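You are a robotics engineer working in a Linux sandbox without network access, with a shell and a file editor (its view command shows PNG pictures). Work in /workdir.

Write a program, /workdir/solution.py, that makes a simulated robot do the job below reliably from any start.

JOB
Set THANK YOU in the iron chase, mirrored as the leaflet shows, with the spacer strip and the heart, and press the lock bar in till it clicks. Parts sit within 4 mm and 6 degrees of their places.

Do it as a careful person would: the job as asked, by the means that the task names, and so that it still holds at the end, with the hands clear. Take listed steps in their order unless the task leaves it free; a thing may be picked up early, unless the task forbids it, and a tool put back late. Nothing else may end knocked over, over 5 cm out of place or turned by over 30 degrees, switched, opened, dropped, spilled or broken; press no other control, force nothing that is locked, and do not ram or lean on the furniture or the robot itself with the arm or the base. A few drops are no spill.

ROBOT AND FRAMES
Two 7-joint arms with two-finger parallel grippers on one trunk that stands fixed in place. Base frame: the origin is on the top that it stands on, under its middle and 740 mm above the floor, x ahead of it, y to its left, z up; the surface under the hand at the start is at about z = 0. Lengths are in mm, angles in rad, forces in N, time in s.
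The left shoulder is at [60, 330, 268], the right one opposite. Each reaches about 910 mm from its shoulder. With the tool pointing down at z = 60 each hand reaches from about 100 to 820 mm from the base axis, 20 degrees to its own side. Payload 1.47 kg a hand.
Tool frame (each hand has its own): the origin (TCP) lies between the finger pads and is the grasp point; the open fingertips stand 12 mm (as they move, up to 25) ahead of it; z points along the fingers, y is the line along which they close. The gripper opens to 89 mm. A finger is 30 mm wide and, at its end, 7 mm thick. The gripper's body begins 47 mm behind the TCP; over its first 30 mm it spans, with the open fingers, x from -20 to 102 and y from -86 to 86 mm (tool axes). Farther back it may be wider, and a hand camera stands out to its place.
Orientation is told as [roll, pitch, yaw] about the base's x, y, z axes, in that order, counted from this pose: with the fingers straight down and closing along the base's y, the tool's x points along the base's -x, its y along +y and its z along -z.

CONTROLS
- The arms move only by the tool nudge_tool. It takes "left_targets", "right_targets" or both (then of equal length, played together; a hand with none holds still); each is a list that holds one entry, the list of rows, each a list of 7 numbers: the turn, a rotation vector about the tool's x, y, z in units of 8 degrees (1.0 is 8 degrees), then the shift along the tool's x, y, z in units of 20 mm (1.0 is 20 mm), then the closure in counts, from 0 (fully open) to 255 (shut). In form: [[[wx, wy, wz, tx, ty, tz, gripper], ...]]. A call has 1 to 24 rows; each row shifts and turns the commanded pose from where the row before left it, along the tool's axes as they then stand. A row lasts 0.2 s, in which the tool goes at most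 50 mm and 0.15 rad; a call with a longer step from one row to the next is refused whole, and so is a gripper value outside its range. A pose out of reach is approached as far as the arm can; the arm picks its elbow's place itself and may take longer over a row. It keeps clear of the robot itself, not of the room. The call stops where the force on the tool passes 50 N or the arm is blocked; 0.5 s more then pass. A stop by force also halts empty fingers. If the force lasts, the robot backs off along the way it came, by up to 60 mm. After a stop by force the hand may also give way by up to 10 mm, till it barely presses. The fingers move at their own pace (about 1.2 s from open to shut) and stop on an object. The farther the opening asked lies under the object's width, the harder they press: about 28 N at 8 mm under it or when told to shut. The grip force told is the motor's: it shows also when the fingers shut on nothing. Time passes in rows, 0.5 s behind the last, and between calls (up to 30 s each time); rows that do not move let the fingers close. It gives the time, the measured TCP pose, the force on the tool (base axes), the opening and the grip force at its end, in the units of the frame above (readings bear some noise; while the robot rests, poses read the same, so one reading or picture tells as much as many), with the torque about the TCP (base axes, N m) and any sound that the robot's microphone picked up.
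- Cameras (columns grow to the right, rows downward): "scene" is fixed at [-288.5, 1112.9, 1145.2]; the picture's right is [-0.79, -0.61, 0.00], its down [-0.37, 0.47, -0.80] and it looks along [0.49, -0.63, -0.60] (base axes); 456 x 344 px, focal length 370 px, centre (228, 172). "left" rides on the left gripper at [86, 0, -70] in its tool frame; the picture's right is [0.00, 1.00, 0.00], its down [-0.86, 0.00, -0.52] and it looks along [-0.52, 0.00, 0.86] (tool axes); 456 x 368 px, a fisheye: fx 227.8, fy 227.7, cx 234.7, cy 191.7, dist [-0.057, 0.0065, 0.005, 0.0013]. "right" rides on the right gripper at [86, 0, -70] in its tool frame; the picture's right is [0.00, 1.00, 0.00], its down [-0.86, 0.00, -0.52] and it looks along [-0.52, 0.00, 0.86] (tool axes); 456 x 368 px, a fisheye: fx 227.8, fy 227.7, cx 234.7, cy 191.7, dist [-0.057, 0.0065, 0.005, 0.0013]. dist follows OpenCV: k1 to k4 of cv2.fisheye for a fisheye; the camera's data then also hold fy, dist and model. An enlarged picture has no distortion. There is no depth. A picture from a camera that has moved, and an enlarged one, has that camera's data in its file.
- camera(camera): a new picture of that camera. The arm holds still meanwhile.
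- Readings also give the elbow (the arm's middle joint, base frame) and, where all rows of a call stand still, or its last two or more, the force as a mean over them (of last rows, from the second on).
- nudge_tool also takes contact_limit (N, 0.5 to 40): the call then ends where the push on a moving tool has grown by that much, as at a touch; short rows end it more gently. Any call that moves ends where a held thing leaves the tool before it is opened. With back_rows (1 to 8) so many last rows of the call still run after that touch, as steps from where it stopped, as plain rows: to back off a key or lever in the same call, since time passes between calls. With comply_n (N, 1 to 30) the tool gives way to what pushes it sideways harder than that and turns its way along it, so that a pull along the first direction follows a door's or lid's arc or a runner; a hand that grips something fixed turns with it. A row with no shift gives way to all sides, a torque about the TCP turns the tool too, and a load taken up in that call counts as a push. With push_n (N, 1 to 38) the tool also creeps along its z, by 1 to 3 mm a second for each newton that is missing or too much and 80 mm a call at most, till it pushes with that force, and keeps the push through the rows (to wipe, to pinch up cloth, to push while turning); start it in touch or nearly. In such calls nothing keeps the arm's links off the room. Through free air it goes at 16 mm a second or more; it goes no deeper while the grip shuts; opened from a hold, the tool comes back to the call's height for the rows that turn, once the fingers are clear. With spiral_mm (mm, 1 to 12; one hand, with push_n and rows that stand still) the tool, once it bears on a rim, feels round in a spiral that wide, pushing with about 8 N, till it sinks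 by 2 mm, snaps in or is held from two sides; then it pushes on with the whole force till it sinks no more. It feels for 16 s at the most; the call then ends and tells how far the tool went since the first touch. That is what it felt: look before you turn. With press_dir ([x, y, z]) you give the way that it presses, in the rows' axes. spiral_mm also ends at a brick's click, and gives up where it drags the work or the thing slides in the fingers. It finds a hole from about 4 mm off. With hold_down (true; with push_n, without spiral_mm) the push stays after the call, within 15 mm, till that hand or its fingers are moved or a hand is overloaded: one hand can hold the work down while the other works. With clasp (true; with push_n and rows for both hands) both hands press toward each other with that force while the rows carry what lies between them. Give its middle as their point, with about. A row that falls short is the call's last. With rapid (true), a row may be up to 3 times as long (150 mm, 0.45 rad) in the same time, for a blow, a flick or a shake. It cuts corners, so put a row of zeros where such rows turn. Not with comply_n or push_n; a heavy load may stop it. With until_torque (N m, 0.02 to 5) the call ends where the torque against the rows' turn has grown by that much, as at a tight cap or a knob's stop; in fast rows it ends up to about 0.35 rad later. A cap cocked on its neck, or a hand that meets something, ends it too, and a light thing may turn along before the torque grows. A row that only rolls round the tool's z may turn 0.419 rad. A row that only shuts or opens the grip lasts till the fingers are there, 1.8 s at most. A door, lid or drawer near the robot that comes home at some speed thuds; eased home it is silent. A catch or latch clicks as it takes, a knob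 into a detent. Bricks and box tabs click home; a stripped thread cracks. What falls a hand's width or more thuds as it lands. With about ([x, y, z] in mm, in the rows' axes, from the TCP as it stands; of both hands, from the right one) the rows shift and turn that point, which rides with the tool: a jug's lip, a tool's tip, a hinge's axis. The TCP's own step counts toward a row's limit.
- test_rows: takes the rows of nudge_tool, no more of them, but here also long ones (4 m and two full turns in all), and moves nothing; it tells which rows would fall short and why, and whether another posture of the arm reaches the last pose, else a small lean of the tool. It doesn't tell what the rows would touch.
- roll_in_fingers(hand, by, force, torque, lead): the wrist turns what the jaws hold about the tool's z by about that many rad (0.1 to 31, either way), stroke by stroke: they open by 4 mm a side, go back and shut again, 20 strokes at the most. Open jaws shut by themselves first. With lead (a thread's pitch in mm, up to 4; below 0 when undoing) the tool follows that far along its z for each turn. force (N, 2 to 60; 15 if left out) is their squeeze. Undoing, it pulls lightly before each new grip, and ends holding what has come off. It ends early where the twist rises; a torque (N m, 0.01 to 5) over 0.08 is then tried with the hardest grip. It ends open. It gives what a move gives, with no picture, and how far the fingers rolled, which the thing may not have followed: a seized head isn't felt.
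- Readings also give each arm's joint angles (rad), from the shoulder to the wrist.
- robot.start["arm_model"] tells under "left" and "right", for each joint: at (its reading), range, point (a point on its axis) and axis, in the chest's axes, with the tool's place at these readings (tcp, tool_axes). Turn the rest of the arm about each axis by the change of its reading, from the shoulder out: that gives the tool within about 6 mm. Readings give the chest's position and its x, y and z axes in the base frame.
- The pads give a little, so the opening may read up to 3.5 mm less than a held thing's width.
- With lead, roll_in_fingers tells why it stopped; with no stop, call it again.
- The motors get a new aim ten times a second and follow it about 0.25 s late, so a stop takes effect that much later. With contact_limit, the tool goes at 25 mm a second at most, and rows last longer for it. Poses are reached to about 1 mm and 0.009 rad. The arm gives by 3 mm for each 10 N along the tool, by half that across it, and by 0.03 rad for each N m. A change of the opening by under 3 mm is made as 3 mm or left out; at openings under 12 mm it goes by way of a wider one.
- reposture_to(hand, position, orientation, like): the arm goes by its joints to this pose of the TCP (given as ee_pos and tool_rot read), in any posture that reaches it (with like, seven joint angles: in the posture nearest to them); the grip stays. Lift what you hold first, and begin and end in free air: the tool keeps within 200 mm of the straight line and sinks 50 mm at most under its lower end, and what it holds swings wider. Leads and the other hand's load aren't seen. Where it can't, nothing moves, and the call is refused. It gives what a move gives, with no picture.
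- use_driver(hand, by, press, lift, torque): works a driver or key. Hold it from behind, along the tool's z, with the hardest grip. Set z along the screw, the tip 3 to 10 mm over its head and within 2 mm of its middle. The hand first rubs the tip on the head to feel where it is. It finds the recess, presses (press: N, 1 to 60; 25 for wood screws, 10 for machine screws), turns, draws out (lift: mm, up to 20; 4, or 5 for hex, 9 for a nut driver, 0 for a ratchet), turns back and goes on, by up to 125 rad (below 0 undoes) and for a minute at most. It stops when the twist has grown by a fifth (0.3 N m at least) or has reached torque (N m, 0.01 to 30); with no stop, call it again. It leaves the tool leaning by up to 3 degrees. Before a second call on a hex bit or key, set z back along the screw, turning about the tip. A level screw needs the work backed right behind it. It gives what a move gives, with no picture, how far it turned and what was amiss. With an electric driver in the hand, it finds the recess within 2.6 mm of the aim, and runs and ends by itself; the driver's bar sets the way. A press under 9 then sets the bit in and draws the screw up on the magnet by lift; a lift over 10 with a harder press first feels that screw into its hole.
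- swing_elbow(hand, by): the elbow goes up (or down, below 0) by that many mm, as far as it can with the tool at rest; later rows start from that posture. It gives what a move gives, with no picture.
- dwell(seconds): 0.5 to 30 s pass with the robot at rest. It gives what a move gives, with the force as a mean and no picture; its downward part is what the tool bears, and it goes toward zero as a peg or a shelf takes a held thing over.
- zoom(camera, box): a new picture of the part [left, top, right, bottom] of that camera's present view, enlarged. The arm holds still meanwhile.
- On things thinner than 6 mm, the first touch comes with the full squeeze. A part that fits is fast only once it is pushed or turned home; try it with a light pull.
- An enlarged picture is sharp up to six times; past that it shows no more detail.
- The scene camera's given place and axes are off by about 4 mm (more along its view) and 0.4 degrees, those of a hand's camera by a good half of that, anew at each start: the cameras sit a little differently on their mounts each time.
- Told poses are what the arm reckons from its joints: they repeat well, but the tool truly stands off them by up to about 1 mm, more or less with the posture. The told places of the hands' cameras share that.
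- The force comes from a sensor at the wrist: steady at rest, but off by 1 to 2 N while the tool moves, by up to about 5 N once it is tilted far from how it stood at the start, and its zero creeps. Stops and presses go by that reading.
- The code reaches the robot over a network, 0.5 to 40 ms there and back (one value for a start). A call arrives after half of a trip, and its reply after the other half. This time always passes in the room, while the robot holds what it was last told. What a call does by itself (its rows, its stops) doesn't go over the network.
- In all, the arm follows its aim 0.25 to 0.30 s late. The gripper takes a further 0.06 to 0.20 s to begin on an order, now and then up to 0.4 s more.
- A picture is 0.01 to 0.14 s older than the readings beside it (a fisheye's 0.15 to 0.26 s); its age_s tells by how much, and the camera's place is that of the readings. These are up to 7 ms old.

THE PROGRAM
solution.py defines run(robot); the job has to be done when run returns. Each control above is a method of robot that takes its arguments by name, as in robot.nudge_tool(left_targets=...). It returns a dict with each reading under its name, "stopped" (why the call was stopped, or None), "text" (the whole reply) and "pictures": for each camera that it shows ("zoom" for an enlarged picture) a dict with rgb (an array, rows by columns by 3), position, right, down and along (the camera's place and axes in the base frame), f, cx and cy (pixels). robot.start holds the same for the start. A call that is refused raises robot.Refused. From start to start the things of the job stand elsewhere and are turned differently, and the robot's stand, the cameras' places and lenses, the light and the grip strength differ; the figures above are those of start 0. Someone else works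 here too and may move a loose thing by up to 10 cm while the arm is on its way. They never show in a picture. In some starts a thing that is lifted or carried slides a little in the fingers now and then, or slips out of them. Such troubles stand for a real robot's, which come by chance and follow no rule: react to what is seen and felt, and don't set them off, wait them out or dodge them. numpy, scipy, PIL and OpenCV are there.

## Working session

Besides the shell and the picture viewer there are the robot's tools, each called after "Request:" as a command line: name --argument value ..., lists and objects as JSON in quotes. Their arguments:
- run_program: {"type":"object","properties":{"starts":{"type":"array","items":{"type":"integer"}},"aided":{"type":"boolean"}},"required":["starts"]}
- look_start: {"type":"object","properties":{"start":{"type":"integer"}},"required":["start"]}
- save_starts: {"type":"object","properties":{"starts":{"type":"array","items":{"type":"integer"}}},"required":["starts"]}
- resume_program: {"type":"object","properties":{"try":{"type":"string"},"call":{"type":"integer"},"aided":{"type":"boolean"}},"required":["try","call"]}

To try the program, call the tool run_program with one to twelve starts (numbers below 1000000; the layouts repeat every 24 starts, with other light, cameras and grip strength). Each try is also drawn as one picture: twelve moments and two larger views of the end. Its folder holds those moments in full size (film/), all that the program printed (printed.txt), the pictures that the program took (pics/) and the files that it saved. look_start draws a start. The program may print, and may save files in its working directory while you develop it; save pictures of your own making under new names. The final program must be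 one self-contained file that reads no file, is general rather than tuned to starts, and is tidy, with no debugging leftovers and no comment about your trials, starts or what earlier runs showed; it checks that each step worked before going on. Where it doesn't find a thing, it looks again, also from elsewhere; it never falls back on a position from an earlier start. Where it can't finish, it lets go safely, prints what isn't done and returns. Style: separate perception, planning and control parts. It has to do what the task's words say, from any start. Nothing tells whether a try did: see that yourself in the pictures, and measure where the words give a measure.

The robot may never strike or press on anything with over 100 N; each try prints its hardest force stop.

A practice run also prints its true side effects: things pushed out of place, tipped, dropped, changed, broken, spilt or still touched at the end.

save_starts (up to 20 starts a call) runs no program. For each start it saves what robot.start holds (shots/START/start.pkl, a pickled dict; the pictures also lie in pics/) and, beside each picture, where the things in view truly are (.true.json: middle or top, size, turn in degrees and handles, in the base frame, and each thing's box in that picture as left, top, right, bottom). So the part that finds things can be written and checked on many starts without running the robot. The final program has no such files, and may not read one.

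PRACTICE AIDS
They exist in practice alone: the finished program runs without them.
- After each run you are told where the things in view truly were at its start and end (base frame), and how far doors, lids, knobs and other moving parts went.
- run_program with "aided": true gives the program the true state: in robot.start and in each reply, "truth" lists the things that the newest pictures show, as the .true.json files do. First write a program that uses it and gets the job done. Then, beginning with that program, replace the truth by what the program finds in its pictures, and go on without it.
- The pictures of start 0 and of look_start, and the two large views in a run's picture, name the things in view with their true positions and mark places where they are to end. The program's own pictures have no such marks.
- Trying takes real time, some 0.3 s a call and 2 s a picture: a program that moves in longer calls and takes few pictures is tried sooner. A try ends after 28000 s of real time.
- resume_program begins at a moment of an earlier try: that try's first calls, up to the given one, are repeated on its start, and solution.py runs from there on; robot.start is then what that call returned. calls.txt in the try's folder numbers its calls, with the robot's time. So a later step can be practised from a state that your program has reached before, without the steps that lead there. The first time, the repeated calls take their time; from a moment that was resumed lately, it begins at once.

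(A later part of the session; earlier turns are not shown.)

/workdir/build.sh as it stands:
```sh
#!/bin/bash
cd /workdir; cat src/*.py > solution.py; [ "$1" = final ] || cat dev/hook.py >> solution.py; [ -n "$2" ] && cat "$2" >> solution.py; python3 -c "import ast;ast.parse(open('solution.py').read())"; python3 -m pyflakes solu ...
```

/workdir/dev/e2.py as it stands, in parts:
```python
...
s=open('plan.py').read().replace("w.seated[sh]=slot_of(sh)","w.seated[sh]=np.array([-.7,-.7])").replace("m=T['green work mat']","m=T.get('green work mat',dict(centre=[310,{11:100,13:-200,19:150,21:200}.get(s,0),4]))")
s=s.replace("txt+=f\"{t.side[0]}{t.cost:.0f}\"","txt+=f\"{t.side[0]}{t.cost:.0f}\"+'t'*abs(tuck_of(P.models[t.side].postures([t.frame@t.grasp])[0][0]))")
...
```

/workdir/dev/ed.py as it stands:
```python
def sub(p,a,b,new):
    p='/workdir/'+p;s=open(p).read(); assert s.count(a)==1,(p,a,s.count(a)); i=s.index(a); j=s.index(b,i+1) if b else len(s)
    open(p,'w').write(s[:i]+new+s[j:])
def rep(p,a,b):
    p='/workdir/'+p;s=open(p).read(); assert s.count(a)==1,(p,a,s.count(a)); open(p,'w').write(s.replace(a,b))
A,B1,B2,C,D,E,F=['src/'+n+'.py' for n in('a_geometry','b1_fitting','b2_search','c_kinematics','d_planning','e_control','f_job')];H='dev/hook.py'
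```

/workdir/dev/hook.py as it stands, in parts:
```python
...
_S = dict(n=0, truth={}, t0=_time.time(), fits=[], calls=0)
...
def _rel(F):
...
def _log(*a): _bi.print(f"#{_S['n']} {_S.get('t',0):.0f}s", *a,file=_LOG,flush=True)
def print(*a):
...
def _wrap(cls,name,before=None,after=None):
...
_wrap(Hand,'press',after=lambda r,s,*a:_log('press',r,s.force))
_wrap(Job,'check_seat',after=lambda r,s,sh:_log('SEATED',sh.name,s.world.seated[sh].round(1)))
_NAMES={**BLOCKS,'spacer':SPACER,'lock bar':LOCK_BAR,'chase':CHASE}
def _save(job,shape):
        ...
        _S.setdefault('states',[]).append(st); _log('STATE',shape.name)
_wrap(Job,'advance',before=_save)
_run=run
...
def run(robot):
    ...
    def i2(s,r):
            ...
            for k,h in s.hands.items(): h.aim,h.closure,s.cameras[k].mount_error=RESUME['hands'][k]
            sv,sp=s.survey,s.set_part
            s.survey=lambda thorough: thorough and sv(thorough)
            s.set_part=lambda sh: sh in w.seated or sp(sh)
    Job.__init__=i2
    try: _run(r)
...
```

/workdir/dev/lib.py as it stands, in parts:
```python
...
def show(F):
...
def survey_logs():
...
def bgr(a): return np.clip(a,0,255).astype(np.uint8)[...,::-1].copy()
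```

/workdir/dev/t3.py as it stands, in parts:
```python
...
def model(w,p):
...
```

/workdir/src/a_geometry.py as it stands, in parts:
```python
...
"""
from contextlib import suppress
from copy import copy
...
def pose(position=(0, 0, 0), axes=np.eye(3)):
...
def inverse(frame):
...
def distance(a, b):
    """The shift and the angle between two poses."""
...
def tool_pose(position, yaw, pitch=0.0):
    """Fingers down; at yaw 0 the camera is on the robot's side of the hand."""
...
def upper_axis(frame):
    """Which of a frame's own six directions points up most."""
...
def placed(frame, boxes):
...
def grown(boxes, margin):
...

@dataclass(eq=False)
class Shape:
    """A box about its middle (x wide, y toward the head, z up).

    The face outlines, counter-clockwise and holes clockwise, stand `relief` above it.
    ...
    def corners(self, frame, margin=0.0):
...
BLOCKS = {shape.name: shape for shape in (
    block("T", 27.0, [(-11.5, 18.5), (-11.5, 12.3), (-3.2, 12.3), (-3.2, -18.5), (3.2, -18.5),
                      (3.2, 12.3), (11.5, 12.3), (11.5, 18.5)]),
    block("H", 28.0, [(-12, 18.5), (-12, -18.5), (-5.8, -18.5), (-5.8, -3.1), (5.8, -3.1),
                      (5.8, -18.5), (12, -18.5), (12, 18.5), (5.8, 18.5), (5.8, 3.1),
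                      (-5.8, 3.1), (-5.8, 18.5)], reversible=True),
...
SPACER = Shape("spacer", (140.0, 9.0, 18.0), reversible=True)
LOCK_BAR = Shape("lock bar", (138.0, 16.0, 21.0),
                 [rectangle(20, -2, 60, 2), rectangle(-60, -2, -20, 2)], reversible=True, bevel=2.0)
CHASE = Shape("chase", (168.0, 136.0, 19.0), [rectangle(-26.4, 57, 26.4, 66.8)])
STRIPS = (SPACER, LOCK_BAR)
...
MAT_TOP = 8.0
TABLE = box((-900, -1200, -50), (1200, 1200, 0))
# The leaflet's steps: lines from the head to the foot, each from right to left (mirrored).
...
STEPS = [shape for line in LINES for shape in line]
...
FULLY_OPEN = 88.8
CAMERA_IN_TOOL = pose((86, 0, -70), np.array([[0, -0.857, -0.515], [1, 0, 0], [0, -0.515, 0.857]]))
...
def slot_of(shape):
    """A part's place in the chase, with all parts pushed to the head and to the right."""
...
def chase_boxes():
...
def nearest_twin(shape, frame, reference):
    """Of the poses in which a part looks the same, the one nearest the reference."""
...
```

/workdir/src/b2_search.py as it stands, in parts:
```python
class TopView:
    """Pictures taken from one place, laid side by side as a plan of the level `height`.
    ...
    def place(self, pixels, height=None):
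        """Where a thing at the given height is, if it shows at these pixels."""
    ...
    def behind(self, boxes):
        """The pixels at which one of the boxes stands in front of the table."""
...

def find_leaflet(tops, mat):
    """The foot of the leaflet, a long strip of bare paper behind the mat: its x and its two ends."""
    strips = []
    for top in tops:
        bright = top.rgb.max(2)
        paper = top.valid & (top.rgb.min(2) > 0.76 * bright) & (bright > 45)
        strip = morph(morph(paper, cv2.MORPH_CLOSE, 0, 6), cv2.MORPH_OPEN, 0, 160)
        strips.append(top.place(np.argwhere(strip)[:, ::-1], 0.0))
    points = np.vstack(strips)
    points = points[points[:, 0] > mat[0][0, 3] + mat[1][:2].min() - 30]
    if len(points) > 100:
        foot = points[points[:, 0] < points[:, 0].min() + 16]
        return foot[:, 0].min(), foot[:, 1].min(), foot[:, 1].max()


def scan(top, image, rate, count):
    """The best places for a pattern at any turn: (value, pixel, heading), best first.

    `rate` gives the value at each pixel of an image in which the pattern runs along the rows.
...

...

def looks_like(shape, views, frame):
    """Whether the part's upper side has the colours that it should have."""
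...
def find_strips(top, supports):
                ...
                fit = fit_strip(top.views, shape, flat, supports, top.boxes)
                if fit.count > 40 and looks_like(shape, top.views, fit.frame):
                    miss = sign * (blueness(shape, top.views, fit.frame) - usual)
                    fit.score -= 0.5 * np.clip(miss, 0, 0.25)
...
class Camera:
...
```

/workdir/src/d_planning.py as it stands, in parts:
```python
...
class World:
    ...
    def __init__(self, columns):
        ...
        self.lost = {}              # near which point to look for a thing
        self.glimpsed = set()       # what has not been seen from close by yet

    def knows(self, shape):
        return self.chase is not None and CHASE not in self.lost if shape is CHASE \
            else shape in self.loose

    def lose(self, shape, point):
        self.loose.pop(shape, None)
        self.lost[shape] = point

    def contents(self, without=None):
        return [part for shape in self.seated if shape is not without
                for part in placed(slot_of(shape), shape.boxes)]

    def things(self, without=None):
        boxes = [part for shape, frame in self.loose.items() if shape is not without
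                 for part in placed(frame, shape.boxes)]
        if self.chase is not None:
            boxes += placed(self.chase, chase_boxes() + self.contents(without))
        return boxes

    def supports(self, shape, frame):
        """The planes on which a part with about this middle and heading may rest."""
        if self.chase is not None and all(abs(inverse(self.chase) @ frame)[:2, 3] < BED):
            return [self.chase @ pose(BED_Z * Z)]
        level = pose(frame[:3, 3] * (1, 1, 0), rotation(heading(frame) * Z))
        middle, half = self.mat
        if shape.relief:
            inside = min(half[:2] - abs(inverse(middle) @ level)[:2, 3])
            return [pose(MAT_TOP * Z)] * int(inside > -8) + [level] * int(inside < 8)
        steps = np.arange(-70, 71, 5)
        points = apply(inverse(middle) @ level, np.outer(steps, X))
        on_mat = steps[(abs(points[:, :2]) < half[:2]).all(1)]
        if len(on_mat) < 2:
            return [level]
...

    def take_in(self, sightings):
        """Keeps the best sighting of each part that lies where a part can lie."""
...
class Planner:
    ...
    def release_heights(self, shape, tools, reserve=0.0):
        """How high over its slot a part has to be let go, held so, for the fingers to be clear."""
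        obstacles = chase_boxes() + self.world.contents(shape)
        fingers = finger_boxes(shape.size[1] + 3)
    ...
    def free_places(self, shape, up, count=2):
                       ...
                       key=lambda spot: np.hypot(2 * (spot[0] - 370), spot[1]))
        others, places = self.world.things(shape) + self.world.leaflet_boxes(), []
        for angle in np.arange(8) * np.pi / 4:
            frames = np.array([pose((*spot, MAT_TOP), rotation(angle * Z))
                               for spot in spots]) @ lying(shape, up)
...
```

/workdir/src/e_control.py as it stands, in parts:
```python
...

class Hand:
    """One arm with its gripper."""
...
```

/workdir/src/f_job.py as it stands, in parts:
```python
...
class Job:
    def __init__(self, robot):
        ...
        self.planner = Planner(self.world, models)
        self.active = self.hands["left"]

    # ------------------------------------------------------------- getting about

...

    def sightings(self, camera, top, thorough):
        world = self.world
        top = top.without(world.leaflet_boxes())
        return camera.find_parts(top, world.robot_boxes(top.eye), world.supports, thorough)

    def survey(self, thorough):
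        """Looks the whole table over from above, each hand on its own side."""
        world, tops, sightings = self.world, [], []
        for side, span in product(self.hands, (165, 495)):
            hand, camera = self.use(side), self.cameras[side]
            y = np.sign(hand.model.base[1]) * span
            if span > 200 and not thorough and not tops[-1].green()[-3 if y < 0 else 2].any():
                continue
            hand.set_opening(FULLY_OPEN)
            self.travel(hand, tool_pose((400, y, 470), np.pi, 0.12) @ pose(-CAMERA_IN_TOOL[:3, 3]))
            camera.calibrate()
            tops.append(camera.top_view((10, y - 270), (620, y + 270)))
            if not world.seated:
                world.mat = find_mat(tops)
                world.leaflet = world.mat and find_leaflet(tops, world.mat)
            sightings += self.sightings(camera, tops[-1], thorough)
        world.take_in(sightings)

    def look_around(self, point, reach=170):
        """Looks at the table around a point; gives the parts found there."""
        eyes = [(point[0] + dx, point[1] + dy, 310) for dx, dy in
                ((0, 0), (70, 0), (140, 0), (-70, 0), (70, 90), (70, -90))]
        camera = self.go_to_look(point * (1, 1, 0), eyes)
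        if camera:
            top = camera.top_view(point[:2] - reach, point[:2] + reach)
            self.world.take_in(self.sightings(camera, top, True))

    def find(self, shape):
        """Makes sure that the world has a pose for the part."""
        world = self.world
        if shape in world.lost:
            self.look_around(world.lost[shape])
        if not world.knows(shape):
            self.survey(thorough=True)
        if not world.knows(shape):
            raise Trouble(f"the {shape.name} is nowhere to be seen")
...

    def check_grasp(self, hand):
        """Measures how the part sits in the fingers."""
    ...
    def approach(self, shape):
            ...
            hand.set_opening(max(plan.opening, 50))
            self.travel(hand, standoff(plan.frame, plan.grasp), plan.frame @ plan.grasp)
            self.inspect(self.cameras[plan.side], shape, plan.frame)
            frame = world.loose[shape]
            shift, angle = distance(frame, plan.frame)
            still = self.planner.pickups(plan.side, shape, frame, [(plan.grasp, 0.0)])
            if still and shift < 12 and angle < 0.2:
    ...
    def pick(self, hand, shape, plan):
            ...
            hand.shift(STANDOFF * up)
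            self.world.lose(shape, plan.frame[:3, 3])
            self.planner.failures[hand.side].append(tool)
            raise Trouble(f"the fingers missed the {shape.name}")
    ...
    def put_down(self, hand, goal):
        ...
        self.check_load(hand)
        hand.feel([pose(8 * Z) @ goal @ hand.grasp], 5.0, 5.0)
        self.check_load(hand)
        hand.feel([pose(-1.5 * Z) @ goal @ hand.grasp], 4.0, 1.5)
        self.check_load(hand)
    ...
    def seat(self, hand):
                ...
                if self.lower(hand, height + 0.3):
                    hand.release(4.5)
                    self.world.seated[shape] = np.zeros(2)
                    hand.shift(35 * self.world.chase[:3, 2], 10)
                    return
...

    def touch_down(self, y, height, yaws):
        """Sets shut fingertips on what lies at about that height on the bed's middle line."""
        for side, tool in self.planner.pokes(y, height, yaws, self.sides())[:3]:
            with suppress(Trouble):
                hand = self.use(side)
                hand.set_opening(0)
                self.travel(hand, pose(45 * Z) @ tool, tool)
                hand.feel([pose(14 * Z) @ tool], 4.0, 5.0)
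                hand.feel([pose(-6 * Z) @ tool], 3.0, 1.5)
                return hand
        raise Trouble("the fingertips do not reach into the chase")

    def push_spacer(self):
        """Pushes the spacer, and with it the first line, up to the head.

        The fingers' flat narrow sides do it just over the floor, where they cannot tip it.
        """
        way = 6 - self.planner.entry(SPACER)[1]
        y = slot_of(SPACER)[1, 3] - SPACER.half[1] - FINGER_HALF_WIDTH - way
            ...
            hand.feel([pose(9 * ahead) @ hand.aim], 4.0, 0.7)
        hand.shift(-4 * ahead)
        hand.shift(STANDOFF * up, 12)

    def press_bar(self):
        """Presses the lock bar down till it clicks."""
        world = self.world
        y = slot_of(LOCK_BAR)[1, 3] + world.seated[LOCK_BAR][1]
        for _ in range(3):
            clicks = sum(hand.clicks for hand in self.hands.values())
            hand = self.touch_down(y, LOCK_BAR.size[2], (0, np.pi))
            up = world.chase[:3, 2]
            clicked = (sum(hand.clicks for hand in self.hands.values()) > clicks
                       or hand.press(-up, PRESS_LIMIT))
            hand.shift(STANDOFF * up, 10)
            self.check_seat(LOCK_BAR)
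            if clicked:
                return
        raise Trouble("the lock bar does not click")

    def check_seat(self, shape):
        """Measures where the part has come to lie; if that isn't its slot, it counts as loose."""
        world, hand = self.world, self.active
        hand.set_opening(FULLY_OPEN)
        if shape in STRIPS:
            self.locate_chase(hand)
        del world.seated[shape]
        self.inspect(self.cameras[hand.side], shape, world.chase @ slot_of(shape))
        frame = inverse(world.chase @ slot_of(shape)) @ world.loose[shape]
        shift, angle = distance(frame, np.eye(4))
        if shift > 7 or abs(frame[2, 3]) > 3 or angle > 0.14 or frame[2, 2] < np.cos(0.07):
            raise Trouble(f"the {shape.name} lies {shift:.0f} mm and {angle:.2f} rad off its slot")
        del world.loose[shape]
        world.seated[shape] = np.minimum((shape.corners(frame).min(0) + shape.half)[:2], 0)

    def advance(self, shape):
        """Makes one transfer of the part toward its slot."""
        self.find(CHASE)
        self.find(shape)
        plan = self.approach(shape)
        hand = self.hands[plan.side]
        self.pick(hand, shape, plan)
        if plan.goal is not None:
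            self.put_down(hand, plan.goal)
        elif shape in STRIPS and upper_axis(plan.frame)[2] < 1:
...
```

```bash
cd /workdir/dev && cat lib.py | head -60; cat > t18.py <<'EOF'
import os;os.environ['OMP_NUM_THREADS']='1';os.environ['OPENBLAS_NUM_THREADS']='1'
from lib import *
cv2.setNumThreads(1)
D=survey_logs()
def ends(shape,views,frame):
    top=upper_axis(frame)*shape.half
    out=[]
    for sign in (1,-1):
        inner,outer=(np.median(colours(views,frame,top+np.outer(sign*(shape.half[0]+k*np.arange(5,20,2)),X)),0) for k in (-1,1))
        out.append(abs(np.log(inner/outer)).max())
    return np.round(out,2)
def one(s):
  T=D[s][1];w=World([]);t=time.time()
  tops=[TopView(vs,(10,vs[0].eye[1]-270),(620,vs[0].eye[1]+270)) for vs in D[s][0]]
  w.mat=find_mat(tops);w.leaflet=find_leaflet(tops,w.mat);o={}
  for top in tops:
    for sh,f in find_strips(top.without(w.leaflet_boxes()),w.supports):
      if f.score<0.55: continue
      at=[n[0] for n in('spacer','lock bar') if np.linalg.norm(f.frame[:2,3]-T[n]['centre'][:2])<12] or [str(f.frame[:2,3].round(-1))]
      k=sh.name[0]+'@'+at[0];o[k]=max(o.get(k,''),f"{f.score:.2f} e{min(ends(sh,top.views,f.frame))}")
  return f'{s} '+' | '.join(k+' '+v for k,v in sorted(o.items()))
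from multiprocessing import Pool
print(*Pool(2).map(one,sorted(D)),sep='\n')
EOF
python3 t18.py
```

```text
import glob,pickle,sys,time,os,json
sys.path.insert(0,'/workdir')
from mont import mont
for f in sorted(glob.glob('/workdir/src/*.py')): exec(compile(open(f).read(),f,'exec'))
np.set_printoptions(precision=2,suppress=True,linewidth=170)
def short(n):
    n=n.replace('letter ','').replace(' block','').replace('iron ','').replace(' strip','')
    return n.upper() if len(n)==1 else n
def draw(view,edges,frame,k=2,im=None,col=None):
    if im is None: im=cv2.resize(view.rgb.astype(np.uint8)[...,::-1].copy(),None,fx=k,fy=k,interpolation=cv2.INTER_CUBIC)
    if len(edges.points):
      for u,p in zip(view.project(apply(frame,edges.points)),edges.polar): cv2.circle(im,tuple(np.round((u+.5)*k-.5).astype(int).tolist()),max(1,k//2),col or((0,255,255) if p else (255,0,255)),-1)
    return im
def drawfit(view,shape,frame,k=2,im=None,boxes=(),col=None):
    e=visible_edges(shape,apply(inverse(frame),view.eye));e=e[~hidden(apply(frame,e.points),view.eye,boxes)]
    return draw(view,e,frame,k,im,col)
def truepose(t,shape):
    c=np.array(t['centre'])-[0,0,shape.relief/2]
    return pose(c,rotation(np.radians(t['yaw'])*Z))
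def show(F):
    return f"({F[0,3]:.1f},{F[1,3]:.1f},{F[2,3]:.1f} y{np.degrees(heading(F)):.1f} T{np.degrees(np.arccos(np.clip(F[2,2],-1,1))):.1f})"
def survey_logs():
    out={}
    for f in sorted(glob.glob('/workdir/runs/0[01][09]_start*/log.pkl')):
        s=int(f.split('start')[1].split('/')[0]);L,T=pickle.load(open(f,'rb'))
        me={st['side']:camera_mount_error(View(st['fingers']),st['tool'],st['opening']) for st in L if 'fingers' in st}
        out[s]=([[View(t,me[st['side']]) for t in st['tiles']] for st in L],{short(k):v for k,v in T.items()})
    return out
def bgr(a): return np.clip(a,0,255).astype(np.uint8)[...,::-1].copy()
6 l@l 0.96 e1.9199999570846558 | l@s 0.66 e0.5699999928474426 | s@[ 140. -370.] 0.55 e0.009999999776482582 | s@[ 140. -380.] 0.55 e0.10000000149011612 | s@s 0.90 e0.47999998927116394
25 l@l 0.87 e1.2400000095367432 | l@s 0.71 e1.7599999904632568 | s@[ 350. -440.] 0.86 e0.09000000357627869 | s@[ 90. -20.] 0.61 e0.09000000357627869 | s@s 0.71 e1.75
26 l@l 0.99 e1.0299999713897705 | s@[ 460. -400.] 0.65 e0.7300000190734863 | s@[510. 760.] 0.56 e0.05000000074505806 | s@s 0.93 e0.550000011920929
27 l@l 0.97 e0.4399999976158142 | s@[410.  90.] 0.84 e0.0 | s@s 0.87 e1.5299999713897705
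28 l@l 0.97 e0.5299999713897705 | s@[520.  50.] 0.57 e0.18000000715255737 | s@s 0.95 e1.2599999904632568
29 l@l 0.94 e0.6800000071525574 | s@l 0.66 e1.690000057220459 | s@s 0.94 e0.8999999761581421
31 l@[370. 210.] 0.69 e0.009999999776482582 | l@l 0.99 e1.6699999570846558 | s@[470.  -0.] 0.68 e0.07999999821186066 | s@s 0.94 e1.649999976158142
32 l@l 0.87 e0.6899999976158142 | s@[600.  60.] 0.72 e0.4099999964237213 | s@[600. 120.] 0.57 e0.17000000178813934 | s@l 0.65 e0.6600000262260437 | s@s 0.63 e1.6699999570846558
33 l@l 0.79 e1.840000033378601 | s@[ 360. -440.] 0.79 e0.10000000149011612 | s@[390. 340.] 0.79 e0.4099999964237213 | s@s 0.97 e1.809999942779541
34 l@l 0.99 e0.8299999833106995 | s@s 0.97 e0.4300000071525574
35 l@l 0.93 e0.7099999785423279 | s@[  90. -450.] 0.55 e0.05999999865889549 | s@s 0.89 e1.6399999856948853
36 l@[400. 360.] 0.64 e0.47999998927116394 | l@l 0.99 e0.9599999785423279 | l@s 0.63 e1.440000057220459 | s@[ 480. -390.] 0.68 e1.3899999856948853 | s@l 0.57 e0.9599999785423279 | s@s 0.97 e1.5299999713897705
37 l@l 0.99 e1.7300000190734863 | l@s 0.67 e1.309999942779541 | s@[  80. -490.] 0.81 e0.10000000149011612 | s@s 0.95 e1.3799999952316284
```

```bash
cd /workdir/dev && cat > e1.py <<'EOF'
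from ed import *
rep(B2,'''def looks_like(shape, views, frame):''','''def ends_show(shape, views, frame):
    """Whether a strip's colour stops at both its ends, unlike that of a stretch of bare table."""
    steps = np.outer(np.arange(5, 20, 2), X)
    for end in (1, -1):
        edge = (upper_axis(frame) + end * X) * shape.half
        inner, outer = (np.median(colours(views, frame, edge + k * steps), 0) for k in (1, -1))
        if abs(np.log(inner / outer)).max() < 0.25:
            return False
    return True


def looks_like(shape, views, frame):''')
rep(B2,'''                if fit.count > 40 and looks_like(shape, top.views, fit.frame):
''','''                if fit.count > 40 and all(test(shape, top.views, fit.frame)
                                          for test in (looks_like, ends_show)):
''')
sub(D,'''        self.glimpsed = set()''','''    def contents(''','''        self.glimpsed = set()       # what has not been seen from close by yet
        self.refuted = []           # (part, point) where a closer look or the fingers found nothing

    def knows(self, shape):
        if shape is CHASE:
            return self.chase is not None and CHASE not in self.lost
        return shape in self.loose or shape in self.seated

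    def lose(self, shape, point):
        self.loose.pop(shape, None)
        self.lost[shape] = point

    def refute(self, shape, point):
        self.lose(shape, point)
        self.refuted.append((shape, point))

    def from_slot(self, shape):
        """A loose part's pose, counted from its slot."""
        slot = self.chase @ slot_of(shape)
        return inverse(slot) @ nearest_twin(shape, self.loose[shape], slot)

    def misfit(self, shape):
        """How far a loose part is from lying flat in its slot; up to 1 it counts as set."""
        frame = self.from_slot(shape)
        shift, angle = distance(frame, np.eye(4))
        return max(shift / 7, abs(frame[2, 3]) / 3, angle / 0.14,
                   np.linalg.norm(frame[2, :2]) / 0.07)

    def count_as_set(self, shape):
        low = shape.corners(self.from_slot(shape)).min(0)
        self.seated[shape] = np.minimum(low + shape.half, 0)[:2]
        del self.loose[shape]

''')
sub(D,'''    def things(self''','''    def supports(''','''    def loose_boxes(self, without=None):
        return [part for shape, frame in self.loose.items() if shape is not without
                for part in placed(frame, shape.boxes)]

    def things(self, without=None):
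        if self.chase is None:
            return self.loose_boxes(without)
        return self.loose_boxes(without) + placed(self.chase, chase_boxes() + self.contents())

''')
rep(D,'''    def contents(self, without=None):
        return [part for shape in self.seated if shape is not without
                for part in placed(slot_of(shape), shape.boxes)]
''','''    def contents(self):
        return [part for shape in self.seated for part in placed(slot_of(shape), shape.boxes)]
''')
rep(D,"self.world.contents(shape)","self.world.contents()")
sub(D,'''    def take_in(''','''

@dataclass
class Transfer''','''    def merit(self, shape, fit):
        return fit.score - 0.15 * sum(np.linalg.norm(point - fit.frame[:3, 3]) < 15
                                      for other, point in self.refuted if other is shape)

    def take_in(self, sightings):
        """Keeps the best sighting of each part that lies where a part can lie."""
        def overlap(shape, frame, boxes):
            return bool(boxes) and gaps([frame], shape.boxes, boxes)[0] < -7

        done, taken = set(self.seated), self.leaflet_boxes()
        if self.knows(CHASE):
            done.add(CHASE)
            taken += placed(self.chase, self.contents())
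        for shape, fit in sorted(sightings, key=lambda sighting: -self.merit(*sighting)):
            frame, known = fit.frame, self.loose.get(shape)
            if (shape in done or self.merit(shape, fit) < 0.55 or not -12 < frame[2, 3] < 70
                    or (shape is not CHASE and overlap(shape, frame, taken))):
                continue
            done.add(shape)
            self.lost.pop(shape, None)
            if shape is CHASE:
                self.chase = frame
                self.glimpsed.add(shape)
                continue
            if known is not None:
                shift, angle = distance(known, nearest_twin(shape, frame, known))
                if shift < 12 and (angle < 0.2 or shape is LOCK_BAR):
                    taken += placed(known, shape.boxes)
                    continue
                if fit.score < 0.8:
                    continue
            taken += placed(frame, shape.boxes)
            self.loose = {other: at for other, at in self.loose.items()
                          if not overlap(other, at, placed(frame, shape.boxes))} | {shape: frame}
            self.glimpsed.add(shape)
''')
rep(E,'''class Hand:''','''class DeadEnd(Exception):
    """The job cannot be finished."""


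class Hand:''')
sub(F,'''    def sightings(self''','''    def check_grasp(''','''    def sightings(self, camera, top, thorough):
        world = self.world
        top = top.without(world.leaflet_boxes())
        return camera.find_parts(top, world.robot_boxes(top.eye), world.supports, thorough)

    def survey(self, thorough):
        """Looks the whole table over from above, each hand on its own side."""
        world, tops, sightings = self.world, [], []
        for side, span in product(self.hands, (165, 495)):
            y = np.sign(self.hands[side].model.base[1]) * span
            if span > 200 and not thorough and tops and not tops[-1].green()[2 if y > 0 else -3].any():
                continue
            with suppress(Trouble):
                hand, camera = self.use(side), self.cameras[side]
                hand.set_opening(FULLY_OPEN)
                self.travel(hand, tool_pose((400, y, 470), np.pi, 0.12) @ pose(-CAMERA_IN_TOOL[:3, 3]))
                camera.calibrate()
                tops.append(camera.top_view((10, y - 270), (620, y + 270)))
                if not world.seated:
                    world.mat = find_mat(tops) or world.mat
                    world.leaflet = world.mat and find_leaflet(tops, world.mat) or world.leaflet
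                if world.mat:
                    sightings += self.sightings(camera, tops[-1], thorough)
        world.take_in(sightings)

    def look_around(self, point, wanted):
        """Looks at the table around a point; a wanted block may also lie toppled there."""
        world = self.world
        camera = self.go_to_look(point * (1, 1, 0), [
            (point[0] + dx, point[1] + dy, 310)
            for dx, dy in ((0, 0), (70, 0), (140, 0), (-70, 0), (70, 90), (70, -90))])
        if camera:
            top = camera.top_view(point[:2] - 170, point[:2] + 170)
            world.take_in(self.sightings(camera, top, True))
            if wanted.relief and not world.knows(wanted):
                known = world.loose_boxes() + world.leaflet_boxes() + world.robot_boxes(top.eye)
                if world.knows(CHASE):
                    known += placed(world.chase, chase_boxes()[1:] + world.contents())
                world.take_in(find_toppled(top, wanted, top.behind(grown(known, 2)), world.supports))

    def search(self, shape):
        """Looks for a part where it was lost, then over the whole table, then bit by bit."""
        world = self.world
        if shape in world.lost:
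            self.look_around(world.lost[shape], shape)
        if not world.knows(shape):
            self.survey(thorough=True)
        points = np.array(list(product((220.0, 450.0), range(-560, 561, 280), [0])))
        order = np.argsort(np.linalg.norm(points - world.lost.get(shape, MEETING), axis=1))
        for point in points[order] if world.mat else []:
            if not world.knows(shape):
                self.look_around(point, shape)
        if not world.knows(shape):
            raise DeadEnd(f"the {shape.name} is nowhere to be seen")

    def find(self, shape):
        """Makes sure that the world has a pose for the part that is good enough to plan with."""
        world = self.world
        if not world.knows(shape):
            self.search(shape)
        if shape in world.glimpsed:
            world.glimpsed.remove(shape)
            if shape is CHASE:
                self.locate_chase(self.look_down(world.chase).hand, rough=True)
            elif world.misfit(shape) < 2:
                self.look_down(world.loose[shape])
                self.check_seat(shape)
            elif shape.face and upper_axis(world.loose[shape])[2] == 0:
                self.find_face(shape)

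    def inspect(self, camera, shape, guess):
        """Measures a loose part from where the hand stands."""
        frame = camera.measure(shape, guess, self.world.supports, self.world.things(shape))
        if frame is None:
            self.world.refute(shape, guess[:3, 3])
            raise Trouble(f"the {shape.name} is not where it was")
        self.world.loose[shape] = frame

    def look_from(self, target, offsets):
        """Brings a camera to one of the offsets from the target; gives that camera."""
        camera = self.go_to_look(target, [target + offset for offset in offsets])
        if camera is None:
            raise Trouble("no camera gets near enough")
        return camera

    def look_down(self, frame):
        return self.look_from(frame[:3, 3], [(dx, dy, 220) for dx, dy in (
            (0, 0), (60, 0), (-60, 0), (0, 60), (0, -60), (120, 0))])

    def find_face(self, shape):
        """Looks at one of the two sides that may be the face of a part that lies on a side."""
        frame = self.world.loose[shape]
        face = frame[:3, 2]
        camera = self.look_from(frame[:3, 3], [175 * Z + 125 * sign * face + shift * np.cross(face, Z)
                                               for sign in (1, -1) for shift in (0, 50, -50)])
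        self.inspect(camera, shape, frame)

    def locate_chase(self, hand, rough=False):
        world = self.world
        boxes = grown(placed(hand.pose, hand.load_boxes()) + world.loose_boxes(), 1.5)
        frame = self.cameras[hand.side].measure_chase(world.chase, world.contents(), boxes, rough)
        if frame is None:
            world.refute(CHASE, world.chase[:3, 3])
            raise Trouble("the chase is not where it was")
        world.chase = frame

''')
rep(F,'''            self.travel(hand, standoff(plan.frame, plan.grasp), plan.frame @ plan.grasp)
            self.inspect(self.cameras[plan.side], shape, plan.frame)
''','''            self.travel(hand, standoff(plan.frame, plan.grasp), plan.frame @ plan.grasp)
            self.planner.failures[plan.side].append(plan.frame @ plan.grasp)
            self.inspect(self.cameras[plan.side], shape, plan.frame)
            self.planner.failures[plan.side].pop()
''')
rep(F,'''            self.world.lose(shape, plan.frame[:3, 3])
            self.planner.failures[hand.side].append(tool)''','''            self.world.refute(shape, plan.frame[:3, 3])
            self.planner.failures[hand.side].append(tool)''')
rep(F,'''        hand.feel([pose(8 * Z) @ goal @ hand.grasp], 5.0, 5.0)
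        self.check_load(hand)
''','''        free = hand.feel([pose(8 * Z) @ goal @ hand.grasp], 5.0, 5.0)
        self.check_load(hand)
        if not free and hand.part_pose()[2, 3] > goal[2, 3] + 11:
            hand.shift(35 * Z)
            self.world.blocked.append(goal)
            raise Trouble(f"something lies where the {shape.name} was to go")
''')
rep(D,'''        self.refuted = [] ''','''        self.blocked = []           # places on the mat at which something unseen was felt
        self.refuted = [] ''')
rep(D,'''        others, places = self.world.things(shape) + self.world.leaflet_boxes(), []
''','''        others, places = self.world.things(shape) + self.world.leaflet_boxes(), []
        others += [(place, shape.half + 20) for place in self.world.blocked]
''')
rep(F,'''                    hand.release(4.5)
                    self.world.seated[shape] = np.zeros(2)
''','''                    self.world.loose[shape] = pose(-height * Z) @ hand.release(4.5)
''')
sub(F,'''    def touch_down(''','''    def push_spacer(''','''    def touch_down(self, y, height, yaws):
        """Sets shut fingertips on what lies at about that height on the bed's middle line."""
        world = self.world
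        for side, tool in self.planner.pokes(y, height, yaws, self.sides())[:3]:
            with suppress(Trouble):
                hand = self.use(side)
                hand.set_opening(0)
                self.travel(hand, pose(45 * Z) @ tool, tool)
                break
        else:
            raise Trouble("the fingertips do not reach into the chase")
        tool = inverse(world.chase) @ tool
        self.locate_chase(hand)
        hand.feel([world.chase @ pose(14 * Z) @ tool], 4.0, 5.0)
        hand.feel([world.chase @ pose(-6 * Z) @ tool], 3.0, 1.5)
        return hand

''')
rep(F,'''        hand.shift(-4 * ahead)
        hand.shift(STANDOFF * up, 12)
''','''        hand.shift(-4 * ahead)
        hand.shift(STANDOFF * up, 12)
        self.world.loose[SPACER] = self.world.chase @ slot_of(SPACER)
''')
sub(F,'''    def press_bar(''',None,'''    def press_bar(self):
        """Presses the lock bar down, and notes if it clicks."""
        world = self.world
        clicks = sum(hand.clicks for hand in self.hands.values())
        y = slot_of(LOCK_BAR)[1, 3] + world.seated[LOCK_BAR][1]
        hand = self.touch_down(y, LOCK_BAR.size[2], (0, np.pi))
        up = world.chase[:3, 2]
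        self.locked = (sum(hand.clicks for hand in self.hands.values()) > clicks
                       or hand.press(-up, PRESS_LIMIT))
        hand.shift(STANDOFF * up, 10)
        if not self.locked:
            self.review([LOCK_BAR])
            raise Trouble("the lock bar does not click")

    def check_seat(self, shape):
        """Measures where a part has come to lie; it counts as set if that is its slot."""
        world, hand = self.world, self.active
        hand.set_opening(FULLY_OPEN)
        if shape in STRIPS:
            self.locate_chase(hand)
        self.inspect(self.cameras[hand.side], shape, world.chase @ slot_of(shape))
        if world.misfit(shape) > 1:
            raise Trouble(f"the {shape.name} does not lie flat in its slot")
        world.count_as_set(shape)

    def review(self, shapes):
        """Looks from above whether parts that were set still lie in their slots."""
        self.locate_chase(self.look_down(self.world.chase).hand)
        for shape in shapes:
            del self.world.seated[shape]
            self.world.loose[shape] = self.world.chase @ slot_of(shape)
            self.check_seat(shape)

    # ------------------------------------------------------------- the whole

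    def advance(self, shape):
        """Makes one transfer of the part toward its slot."""
        self.find(shape)
        if shape in self.world.seated:
            return
        plan = self.approach(shape)
        hand = self.hands[plan.side]
        self.pick(hand, shape, plan)
        if plan.goal is not None:
            self.put_down(hand, plan.goal)
        elif shape in STRIPS and upper_axis(plan.frame)[2] < 1:
            self.pass_over(hand)
        else:
            self.seat(hand)
            if shape is SPACER:
                self.push_spacer()
            self.check_seat(shape)
            if shape is STEPS[-2]:
                self.review(STEPS[:-2])

    def empty_hands(self):
        """Sets down whatever the hands hold: at a good place, or else where they are."""
        for hand in self.hands.values():
            for _ in range(3):
                with suppress(Trouble):
                    if hand.part:
                        self.stage(hand)
            if hand.part:
                shape = hand.part
                hand.feel([pose(-hand.pose[2, 3] * Z) @ hand.aim], 4.0, 4.0)
                self.world.lose(shape, hand.release(14)[:3, 3])
                hand.shift(STANDOFF * Z)

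    def to_do(self):
        return [shape for shape in STEPS if shape not in self.world.seated]

    def run(self):
        self.survey(thorough=False)
        if not all(map(self.world.knows, (*BLOCKS.values(), *STRIPS, CHASE))):
            self.survey(thorough=True)
        tries = Counter()
        while self.to_do() or not self.locked:
            shape = (self.to_do() or STEPS[-1:])[0]
            tries[shape] += 1
            if tries[shape] > 16:
                raise DeadEnd(f"the {shape.name} does not come to its place")
            try:
                self.find(CHASE)
                if self.to_do():
                    self.advance(shape)
                else:
                    self.press_bar()
                    self.review(STEPS)
            except Trouble as trouble:
                print(f"Again: {trouble}.")
                self.empty_hands()


def run(robot):
    job = Job(robot)
    try:
        job.run()
        print("THANK YOU is set and locked.")
    except (DeadEnd, robot.Refused) as reason:
        left = [shape.name for shape in job.to_do()] + ["the click"] * (not job.locked)
        print(f"Not done: {', '.join(left)}; {reason}.")
    job.empty_hands()
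    for hand in job.hands.values():
        with suppress(Trouble):
            job.park(hand)
''')
rep(F,'''        self.active = self.hands["left"]
''','''        self.active = self.hands["left"]
        self.locked = False
''')
rep(A,'''from contextlib import suppress''','''from collections import Counter
from contextlib import suppress''')
rep(H,'''            sv,sp=s.survey,s.set_part
            s.survey=lambda thorough: thorough and sv(thorough)
            s.set_part=lambda sh: sh in w.seated or sp(sh)
''','''            sv=s.survey
            s.survey=lambda thorough: _S.get('states') and sv(thorough)
''')
rep(H,'''_wrap(Job,'advance',before=_save)''','''_wrap(Job,'find',before=lambda j,sh:sh is CHASE and _save(j,(j.to_do() or STEPS[-1:])[0]))''')
rep(H,'''_wrap(Job,'check_seat',after=lambda r,s,sh:_log('SEATED',sh.name,s.world.seated[sh].round(1)))''','''_wrap(World,'count_as_set',before=lambda w,sh:_log('SEATED',sh.name,f'misfit {w.misfit(sh):.2f}',_rel(w.from_slot(sh))))''')
EOF
python3 e1.py && cd .. && ./build.sh dev && python3 -c "import solution" && cd dev && python3 t4.py
```

```text
2386 solution.py
6 34s N d[-4. -5. -0.] a-0 T0/0
25 29s T MISSING | A d[-1. -4. -5.] a-1 T6/0 | O d[ 2.  1. -8.] a4 T0/0 | L d[-3.  0. -6.] a0 T13/0 | E d[-3. -4. -4.] a0 T2/0
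26 30s chase d[-3. -4.  1.] a0 T6/6
27 35s T d[-3.  0. -5.] a0 T7/0 | L d[-1. -1.  1.] a1 T10/0
28 30s Y d[-1. -0. -0.] a-0 T7/0 | O d[-1. -3. -4.] a-0 T3/0 | L d[-0.  0. -4.] a-0 T6/0
29 31s H d[ 0.  3. -4.] a1 T17/19
31 32s A d[ 1. -3. -1.] a-7 T11/16 | K d[ 1. -3. -5.] a-1 T6/0 | heart d[-3. -2. -3.] a0 T8/0
32 34s T d[2. 1. 2.] a1 T10/0 | A d[ 0. -2. -1.] a1 T7/13 | K d[ 0.  2. -7.] a-1 T0/16 | O d[ 1. -7. -9.] a-1 T8/0 | heart d[-1.  4. -2.] a-0 T12/0 | spacer d[ 201. -140.   -8.] a-23 T0/0 | chase d[-3. -6. -2.] a-1 T1/0
33 29s H d[ 1. -7. -2.] a2 T24/15 | heart d[-3. -2. -2.] a-1 T6/0
34 36s L d[-2. -2. -2.] a1 T13/0
35 33s N d[-4. -1. -3.] a1 T13/13
36 35s 
37 33s 
```

```bash
cd /workdir/dev && cat > e2.py <<'EOF'
from ed import *
rep(F,'''        if shape in self.world.seated:
            return
        plan =''','''        if shape in self.world.seated:
            return
        if self.locked:
            raise DeadEnd(f"the {shape.name} is out of place in the locked chase")
        plan =''')
EOF
python3 e2.py; cat > t19.py <<'EOF'
from lib import *
D=survey_logs();s=32
T=D[s][1];w=World([])
tops=[TopView(vs,(10,vs[0].eye[1]-270),(620,vs[0].eye[1]+270)) for vs in D[s][0]]
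w.mat=find_mat(tops);w.leaflet=find_leaflet(tops,w.mat);print(w.leaflet,T['spacer']);ims=[]
for top in tops:
    im=cv2.resize(bgr(top.rgb),None,fx=2,fy=2)
    for sh,f in find_strips(top.without(w.leaflet_boxes()),w.supports):
        print(sh.name,show(f.frame),round(f.score,2),f.count,blueness(sh,top.views,f.frame))
    ims.append(im)
cv2.imwrite('/workdir/m1.png',np.hstack(ims[:3])[:, :1500])
EOF
python3 t19.py
```

```text
(np.float64(556.6513702217114), np.float64(219.89337754022807), np.float64(448.42181668111493)) {'name': 'spacer strip', 'centre': [400.0, 198.0, 17.0], 'size': [140.0, 9.0, 18.0], 'yaw': 49.0, 'tilt': 0, 'foot_top_z': [8.0, 26.0]}
spacer (201.5,491.7,11.3 y138.1 T90.1) 0.65 115 0.8458156
lock bar (201.5,496.2,14.6 y138.1 T90.0) 0.87 92 0.8453441
spacer (201.5,491.7,11.2 y138.1 T90.0) 0.63 107 0.8461885
lock bar (201.5,496.2,14.7 y138.1 T90.0) 0.87 91 0.8451834
spacer (399.8,193.5,17.0 y48.8 T0.0) 0.63 116 0.5894369
lock bar (562.7,103.7,10.5 y90.8 T180.0) 0.51 156 0.5058068
spacer (400.7,191.5,12.5 y48.7 T90.0) 0.62 124 0.64823365
spacer (29.9,-329.1,9.0 y114.3 T0.0) 0.15 129 0.88889056
spacer (601.0,57.8,9.0 y26.2 T0.0) 0.72 83 0.8464484
```

View /workdir/m1.png

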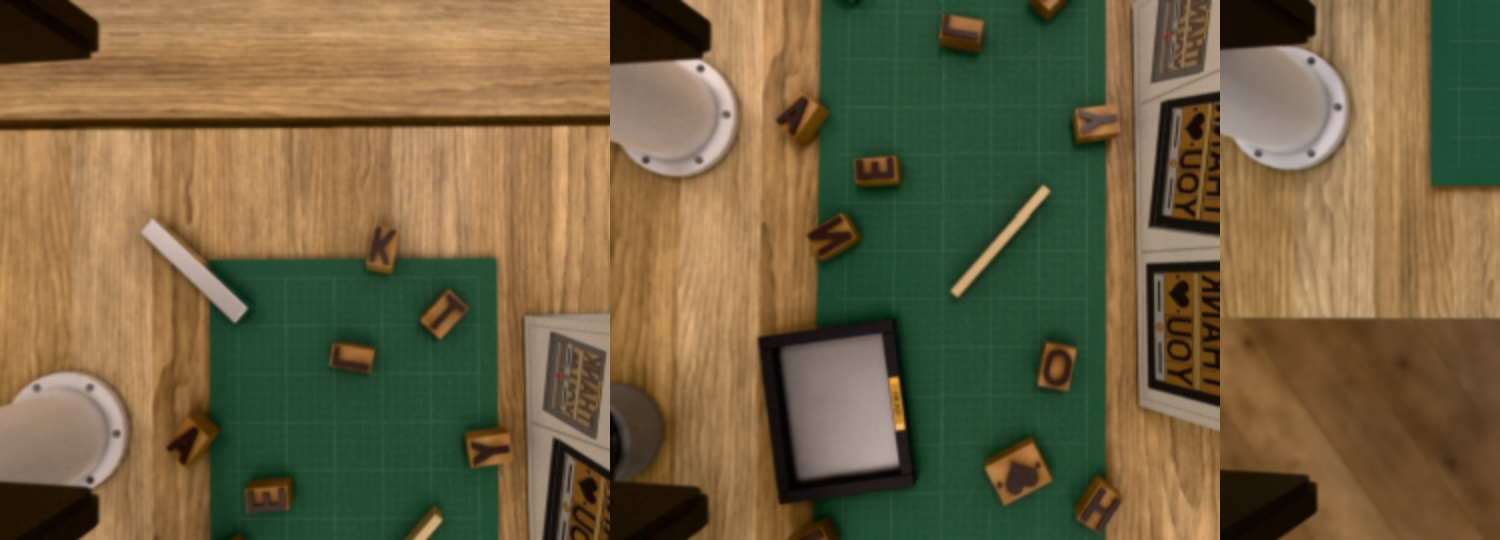

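```bash
cd /workdir/dev && cat > t19.py <<'EOF'
from lib import *
D=survey_logs()
for s in sorted(D):
  T=D[s][1];w=World([])
  tops=[TopView(vs,(10,vs[0].eye[1]-270),(620,vs[0].eye[1]+270)) for vs in D[s][0]]
  w.mat=find_mat(tops);l=find_leaflet(tops,w.mat)
  L=[v for k,v in T.items() if 'leaf' in k]
  r=[]
  for top in tops:
    c=top.place(np.argwhere(top.valid)[:,::-1],0.);rgb=top.rgb[top.valid]+1
    m=(c[:,0]>l[0]+2)&(c[:,0]<l[0]+9)&(abs(c[:,1]-L[0]['centre'][1])<190)
    t=(c[:,0]>l[0]-25)&(c[:,0]<l[0]-10)&(abs(c[:,1]-L[0]['centre'][1])<190)
    if m.sum()>50: r.append([np.percentile(rgb[k].min(1)/rgb[k].max(1),q).round(2).item() for k,q in((m,10),(t,90))])
  print(s,np.round(l),L[0]['centre'],L[0]['size'],L[0]['yaw'],r)
EOF
python3 t19.py
```

```text
6 [ 491. -232.  187.] [588.0, -22.0, 133.0] [420.0, 193.0, 265.0] -91.0 [[0.9399999976158142, 0.6299999952316284], [0.8199999928474426, 0.6700000166893005]]
25 [489. 180. 605.] [584.0, 390.0, 133.0] [420.0, 193.0, 265.0] -90.0 [[0.8899999856948853, 0.5899999737739563], [0.8600000143051147, 0.6800000071525574]]Traceback (most recent call last):
  File "/workdir/dev/t19.py", line 11, in <module>
    m=(c[:,0]>l[0]+2)&(c[:,0]<l[0]+9)&(abs(c[:,1]-L[0]['centre'][1])<190)
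                                                  ~^^^
IndexError: list index out of range
```

```bash
cd /workdir/dev && sed -i "s/  r=\[\]/  r=[];L=L or [dict(centre=[0,(l[1]+l[2])\/2],size=0,yaw=0)]/; s/np.percentile(rgb\[k\].min(1)\/rgb\[k\].max(1),q).round(2).item()/round(float(np.percentile(rgb[k].min(1)\/rgb[k].max(1),q)),2)/; s/,L\[0\]\['size'\]//" t19.py && python3 t19.py
```

```text
6 [ 491. -232.  187.] [588.0, -22.0, 133.0] -91.0 [[0.94, 0.63], [0.82, 0.67]]
25 [489. 180. 605.] [584.0, 390.0, 133.0] -90.0 [[0.89, 0.59], [0.86, 0.68]]
26 [535. 127. 548.] [0, np.float64(337.3124060561462)] 0 [[0.77, 0.57], [0.86, 0.61]]
27 [548.  60. 481.] [0, np.float64(270.70002658015295)] 0 [[0.85, 0.55], [0.84, 0.62], [0.81, 0.62]]
28 [533.  32. 456.] [626.0, 247.0, 133.0] -91.0 [[0.79, 0.52], [0.68, 0.59], [0.56, 0.6]]
29 [540. 131. 550.] [0, np.float64(340.33385681934516)] 0 [[0.78, 0.51], [0.78, 0.58]]
31 [485. -35. 397.] [582.0, 179.0, 133.0] -93.0 [[0.5, 0.65], [0.67, 0.7], [0.84, 0.67]]
32 [557. 220. 448.] [638.0, 241.0, 133.0] -89.0 [[0.71, 0.75], [0.48, 0.75], [0.52, 0.74]]
33 [493. 220. 654.] [590.0, 438.0, 133.0] -90.0 [[0.84, 0.6], [0.86, 0.64]]
34 [533.  82. 503.] [629.0, 294.0, 133.0] -90.0 [[0.82, 0.55], [0.8, 0.61]]
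35 [487.  26. 450.] [584.0, 240.0, 133.0] -90.0 [[0.88, 0.57], [0.87, 0.68], [0.86, 0.64]]
36 [538. 131. 552.] [0, np.float64(341.54264529505645)] 0 [[0.89, 0.58], [0.88, 0.63]]
37 [ 489. -140.  284.] [584.0, 70.0, 133.0] -89.0 [[0.91, 0.61], [0.83, 0.65], [0.86, 0.67]]
```

```bash
cd /workdir/dev && cat > e2.py <<'EOF'
from ed import *
sub(B2,'''def find_leaflet(''','''def scan(''','''def find_leaflet(tops, mat):
    """The leaflet's foot, a long strip of bare paper behind the mat: its x and its two ends."""
    wood = np.vstack([top.rgb[top.valid & ~top.green()] for top in tops]) + 1
    greyness = min(1.4 * np.median(wood.min(1) / wood.max(1)), 0.76)
    strips = []
    for top in tops:
        bright = top.rgb.max(2)
        paper = top.valid & (top.rgb.min(2) > greyness * bright) & (bright > 45)
        strip = morph(morph(paper, cv2.MORPH_CLOSE, 0, 6), cv2.MORPH_OPEN, 0, 160)
        strips.append(top.place(np.argwhere(strip & ~top.green())[:, ::-1], 0.0))
    points = np.vstack(strips)
    points = points[points[:, 0] > mat[0][0, 3] + mat[1][:2].min() - 30]
    if len(points) > 100:
        x, y, _ = points[points[:, 0] < points[:, 0].min() + 20].T
        return x.min(), min(y.min(), y.max() - LEAFLET_WIDTH), max(y.max(), y.min() + LEAFLET_WIDTH)


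''')
rep(A,"TABLE = box","LEAFLET_WIDTH = 420.0\nTABLE = box")
EOF
python3 e2.py; cat > t19.py <<'EOF'
from lib import *
D=survey_logs()
for s in sorted(D):
  T=D[s][1];w=World([])
  tops=[TopView(vs,(10,vs[0].eye[1]-270),(620,vs[0].eye[1]+270)) for vs in D[s][0]]
  w.mat=find_mat(tops);l=find_leaflet(tops,w.mat)
  L=[v['centre'] for k,v in T.items() if 'leaf' in k]
  wood = np.vstack([top.rgb[top.valid & ~top.green()] for top in tops]) + 1
  print(s,np.round(l),L,round(float(np.median(wood.min(1) / wood.max(1))),2),[np.round(find_leaflet(tops[:k],find_mat(tops[:k])) or 0) for k in (1,2)])
EOF
python3 t19.py
```

```text
Traceback (most recent call last):
  File "/workdir/dev/t19.py", line 9, in <module>
    print(s,np.round(l),L,round(float(np.median(wood.min(1) / wood.max(1))),2),[np.round(find_leaflet(tops[:k],find_mat(tops[:k])) or 0) for k in (1,2)])
                                                                                         ~~~~~~~~~~~~^^^^^^^^^^^^^^^^^^^^^^^^^^^^^
  File "/workdir/src/b2_search.py", line 91, in find_leaflet
    points = points[points[:, 0] > mat[0][0, 3] + mat[1][:2].min() - 30]
                                   ~~~^^^
TypeError: 'NoneType' object is not subscriptable
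```

```bash
cd /workdir/dev && sed -i 's/np.round(find_leaflet(tops\[:k\],find_mat(tops\[:k\])) or 0) for k in (1,2)/np.round(find_leaflet([t],find_mat([t]) or w.mat) or 0) for t in tops[1:3]/' t19.py && python3 t19.py
```

```text
6 [ 491. -233.  188.] [[588.0, -22.0, 133.0]] 0.64 [array([ 491., -233.,  304.]), np.int64(0)]
25 [489. 180. 607.] [[584.0, 390.0, 133.0]] 0.54 [array([489.,  25., 600.]), np.int64(0)]
26 [535. 127. 550.] [] 0.56 [array([535.,  28., 547.]), np.int64(0)]
27 [548.  60. 481.] [] 0.57 [array([548.,  28., 480.]), np.int64(0)]
28 [533.  32. 456.] [[626.0, 247.0, 133.0]] 0.54 [array([533.,  29., 452.]), np.int64(0)]
29 [540. 130. 551.] [] 0.54 [array([540.,  31., 551.]), np.int64(0)]
31 [485. -35. 399.] [[582.0, 179.0, 133.0]] 0.6 [array([485., -35., 399.]), np.int64(0)]
32 [544.  23. 448.] [[638.0, 241.0, 133.0]] 0.5 [array([544.,  23., 448.]), np.int64(0)]
33 [459.  26. 688.] [[590.0, 438.0, 133.0]] 0.49 [array([495.,  26., 648.]), array([ 459., -633.,   23.])]
34 [533.  82. 503.] [[629.0, 294.0, 133.0]] 0.56 [array([536.,  26., 502.]), np.int64(0)]
35 [487.  26. 450.] [[584.0, 240.0, 133.0]] 0.58 [array([487.,  26., 450.]), np.int64(0)]
36 [538. 131. 552.] [] 0.57 [array([540.,  28., 551.]), np.int64(0)]
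37 [ 489. -140.  286.] [[584.0, 70.0, 133.0]] 0.63 [array([ 489., -134.,  304.]), np.int64(0)]
```

```bash
cd /workdir/dev && cat > e2.py <<'EOF'
from ed import *
sub(B2,'''    wood = np.vstack([top.rgb''','''        strip = morph''','''    strips = []
    for top in tops:
        bright = top.rgb.max(2)
        greyness = top.rgb.min(2) / (bright + 1)
        wood = np.median(greyness[top.valid & ~top.green()])
        paper = top.valid & (greyness > min(1.42 * wood, 0.76)) & (bright > 45)
''')
rep(F,'''            if span > 200 and not thorough and tops and not tops[-1].green()[2 if y > 0 else -3].any():
                continue
''','')
EOF
python3 e2.py; python3 t19.py | cut -c1-60; cd ..; ./build.sh dev
```

```text
6 [ 491. -233.  188.] [[588.0, -22.0, 133.0]] 0.64 [array([ 
25 [489. 180. 607.] [[584.0, 390.0, 133.0]] 0.54 [array([489
26 [535. 127. 550.] [] 0.56 [array([535.,  28., 547.]), np.i
27 [548.  60. 481.] [] 0.57 [array([548.,  28., 480.]), np.i
28 [533.  34. 456.] [[626.0, 247.0, 133.0]] 0.54 [array([533
29 [540. 130. 551.] [] 0.54 [array([540.,  31., 551.]), np.i
31 [485. -35. 399.] [[582.0, 179.0, 133.0]] 0.6 [array([485.
32 [544.  23. 448.] [[638.0, 241.0, 133.0]] 0.5 [array([544.
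33 [ 457. -633.   23.] [[590.0, 438.0, 133.0]] 0.49 [array([
34 [533.  82. 503.] [[629.0, 294.0, 133.0]] 0.56 [array([536
35 [487.  26. 450.] [[584.0, 240.0, 133.0]] 0.58 [array([487
36 [538. 131. 552.] [] 0.57 [array([540.,  28., 551.]), np.i
37 [ 489. -140.  286.] [[584.0, 70.0, 133.0]] 0.63 [array([ 
2389 solution.py
```

```bash
cd /workdir/dev && cat > t20.py <<'EOF'
from lib import *
D=survey_logs();s=33
tops=[TopView(vs,(10,vs[0].eye[1]-270),(620,vs[0].eye[1]+270)) for vs in D[s][0]]
a=[];b=[]
for top in tops:
    g=top.rgb.min(2)/(top.rgb.max(2)+1);print(top.eye,np.median(g[top.valid&~top.green()]))
    a.append(bgr(top.rgb));b.append(bgr(np.dstack([(g-.4)*500]*3)))
cv2.imwrite('/workdir/m1.png',np.vstack([np.hstack([x[:269,:304] for x in r]) for r in (a,b)]))
EOF
python3 t20.py
```

```text
[399.86 493.21 470.29] 0.590285
[399.15 162.61 470.7 ] 0.5511565
[ 399.34 -496.19  472.72] 0.307661
[ 398.84 -165.57  472.23] 0.46423653
```

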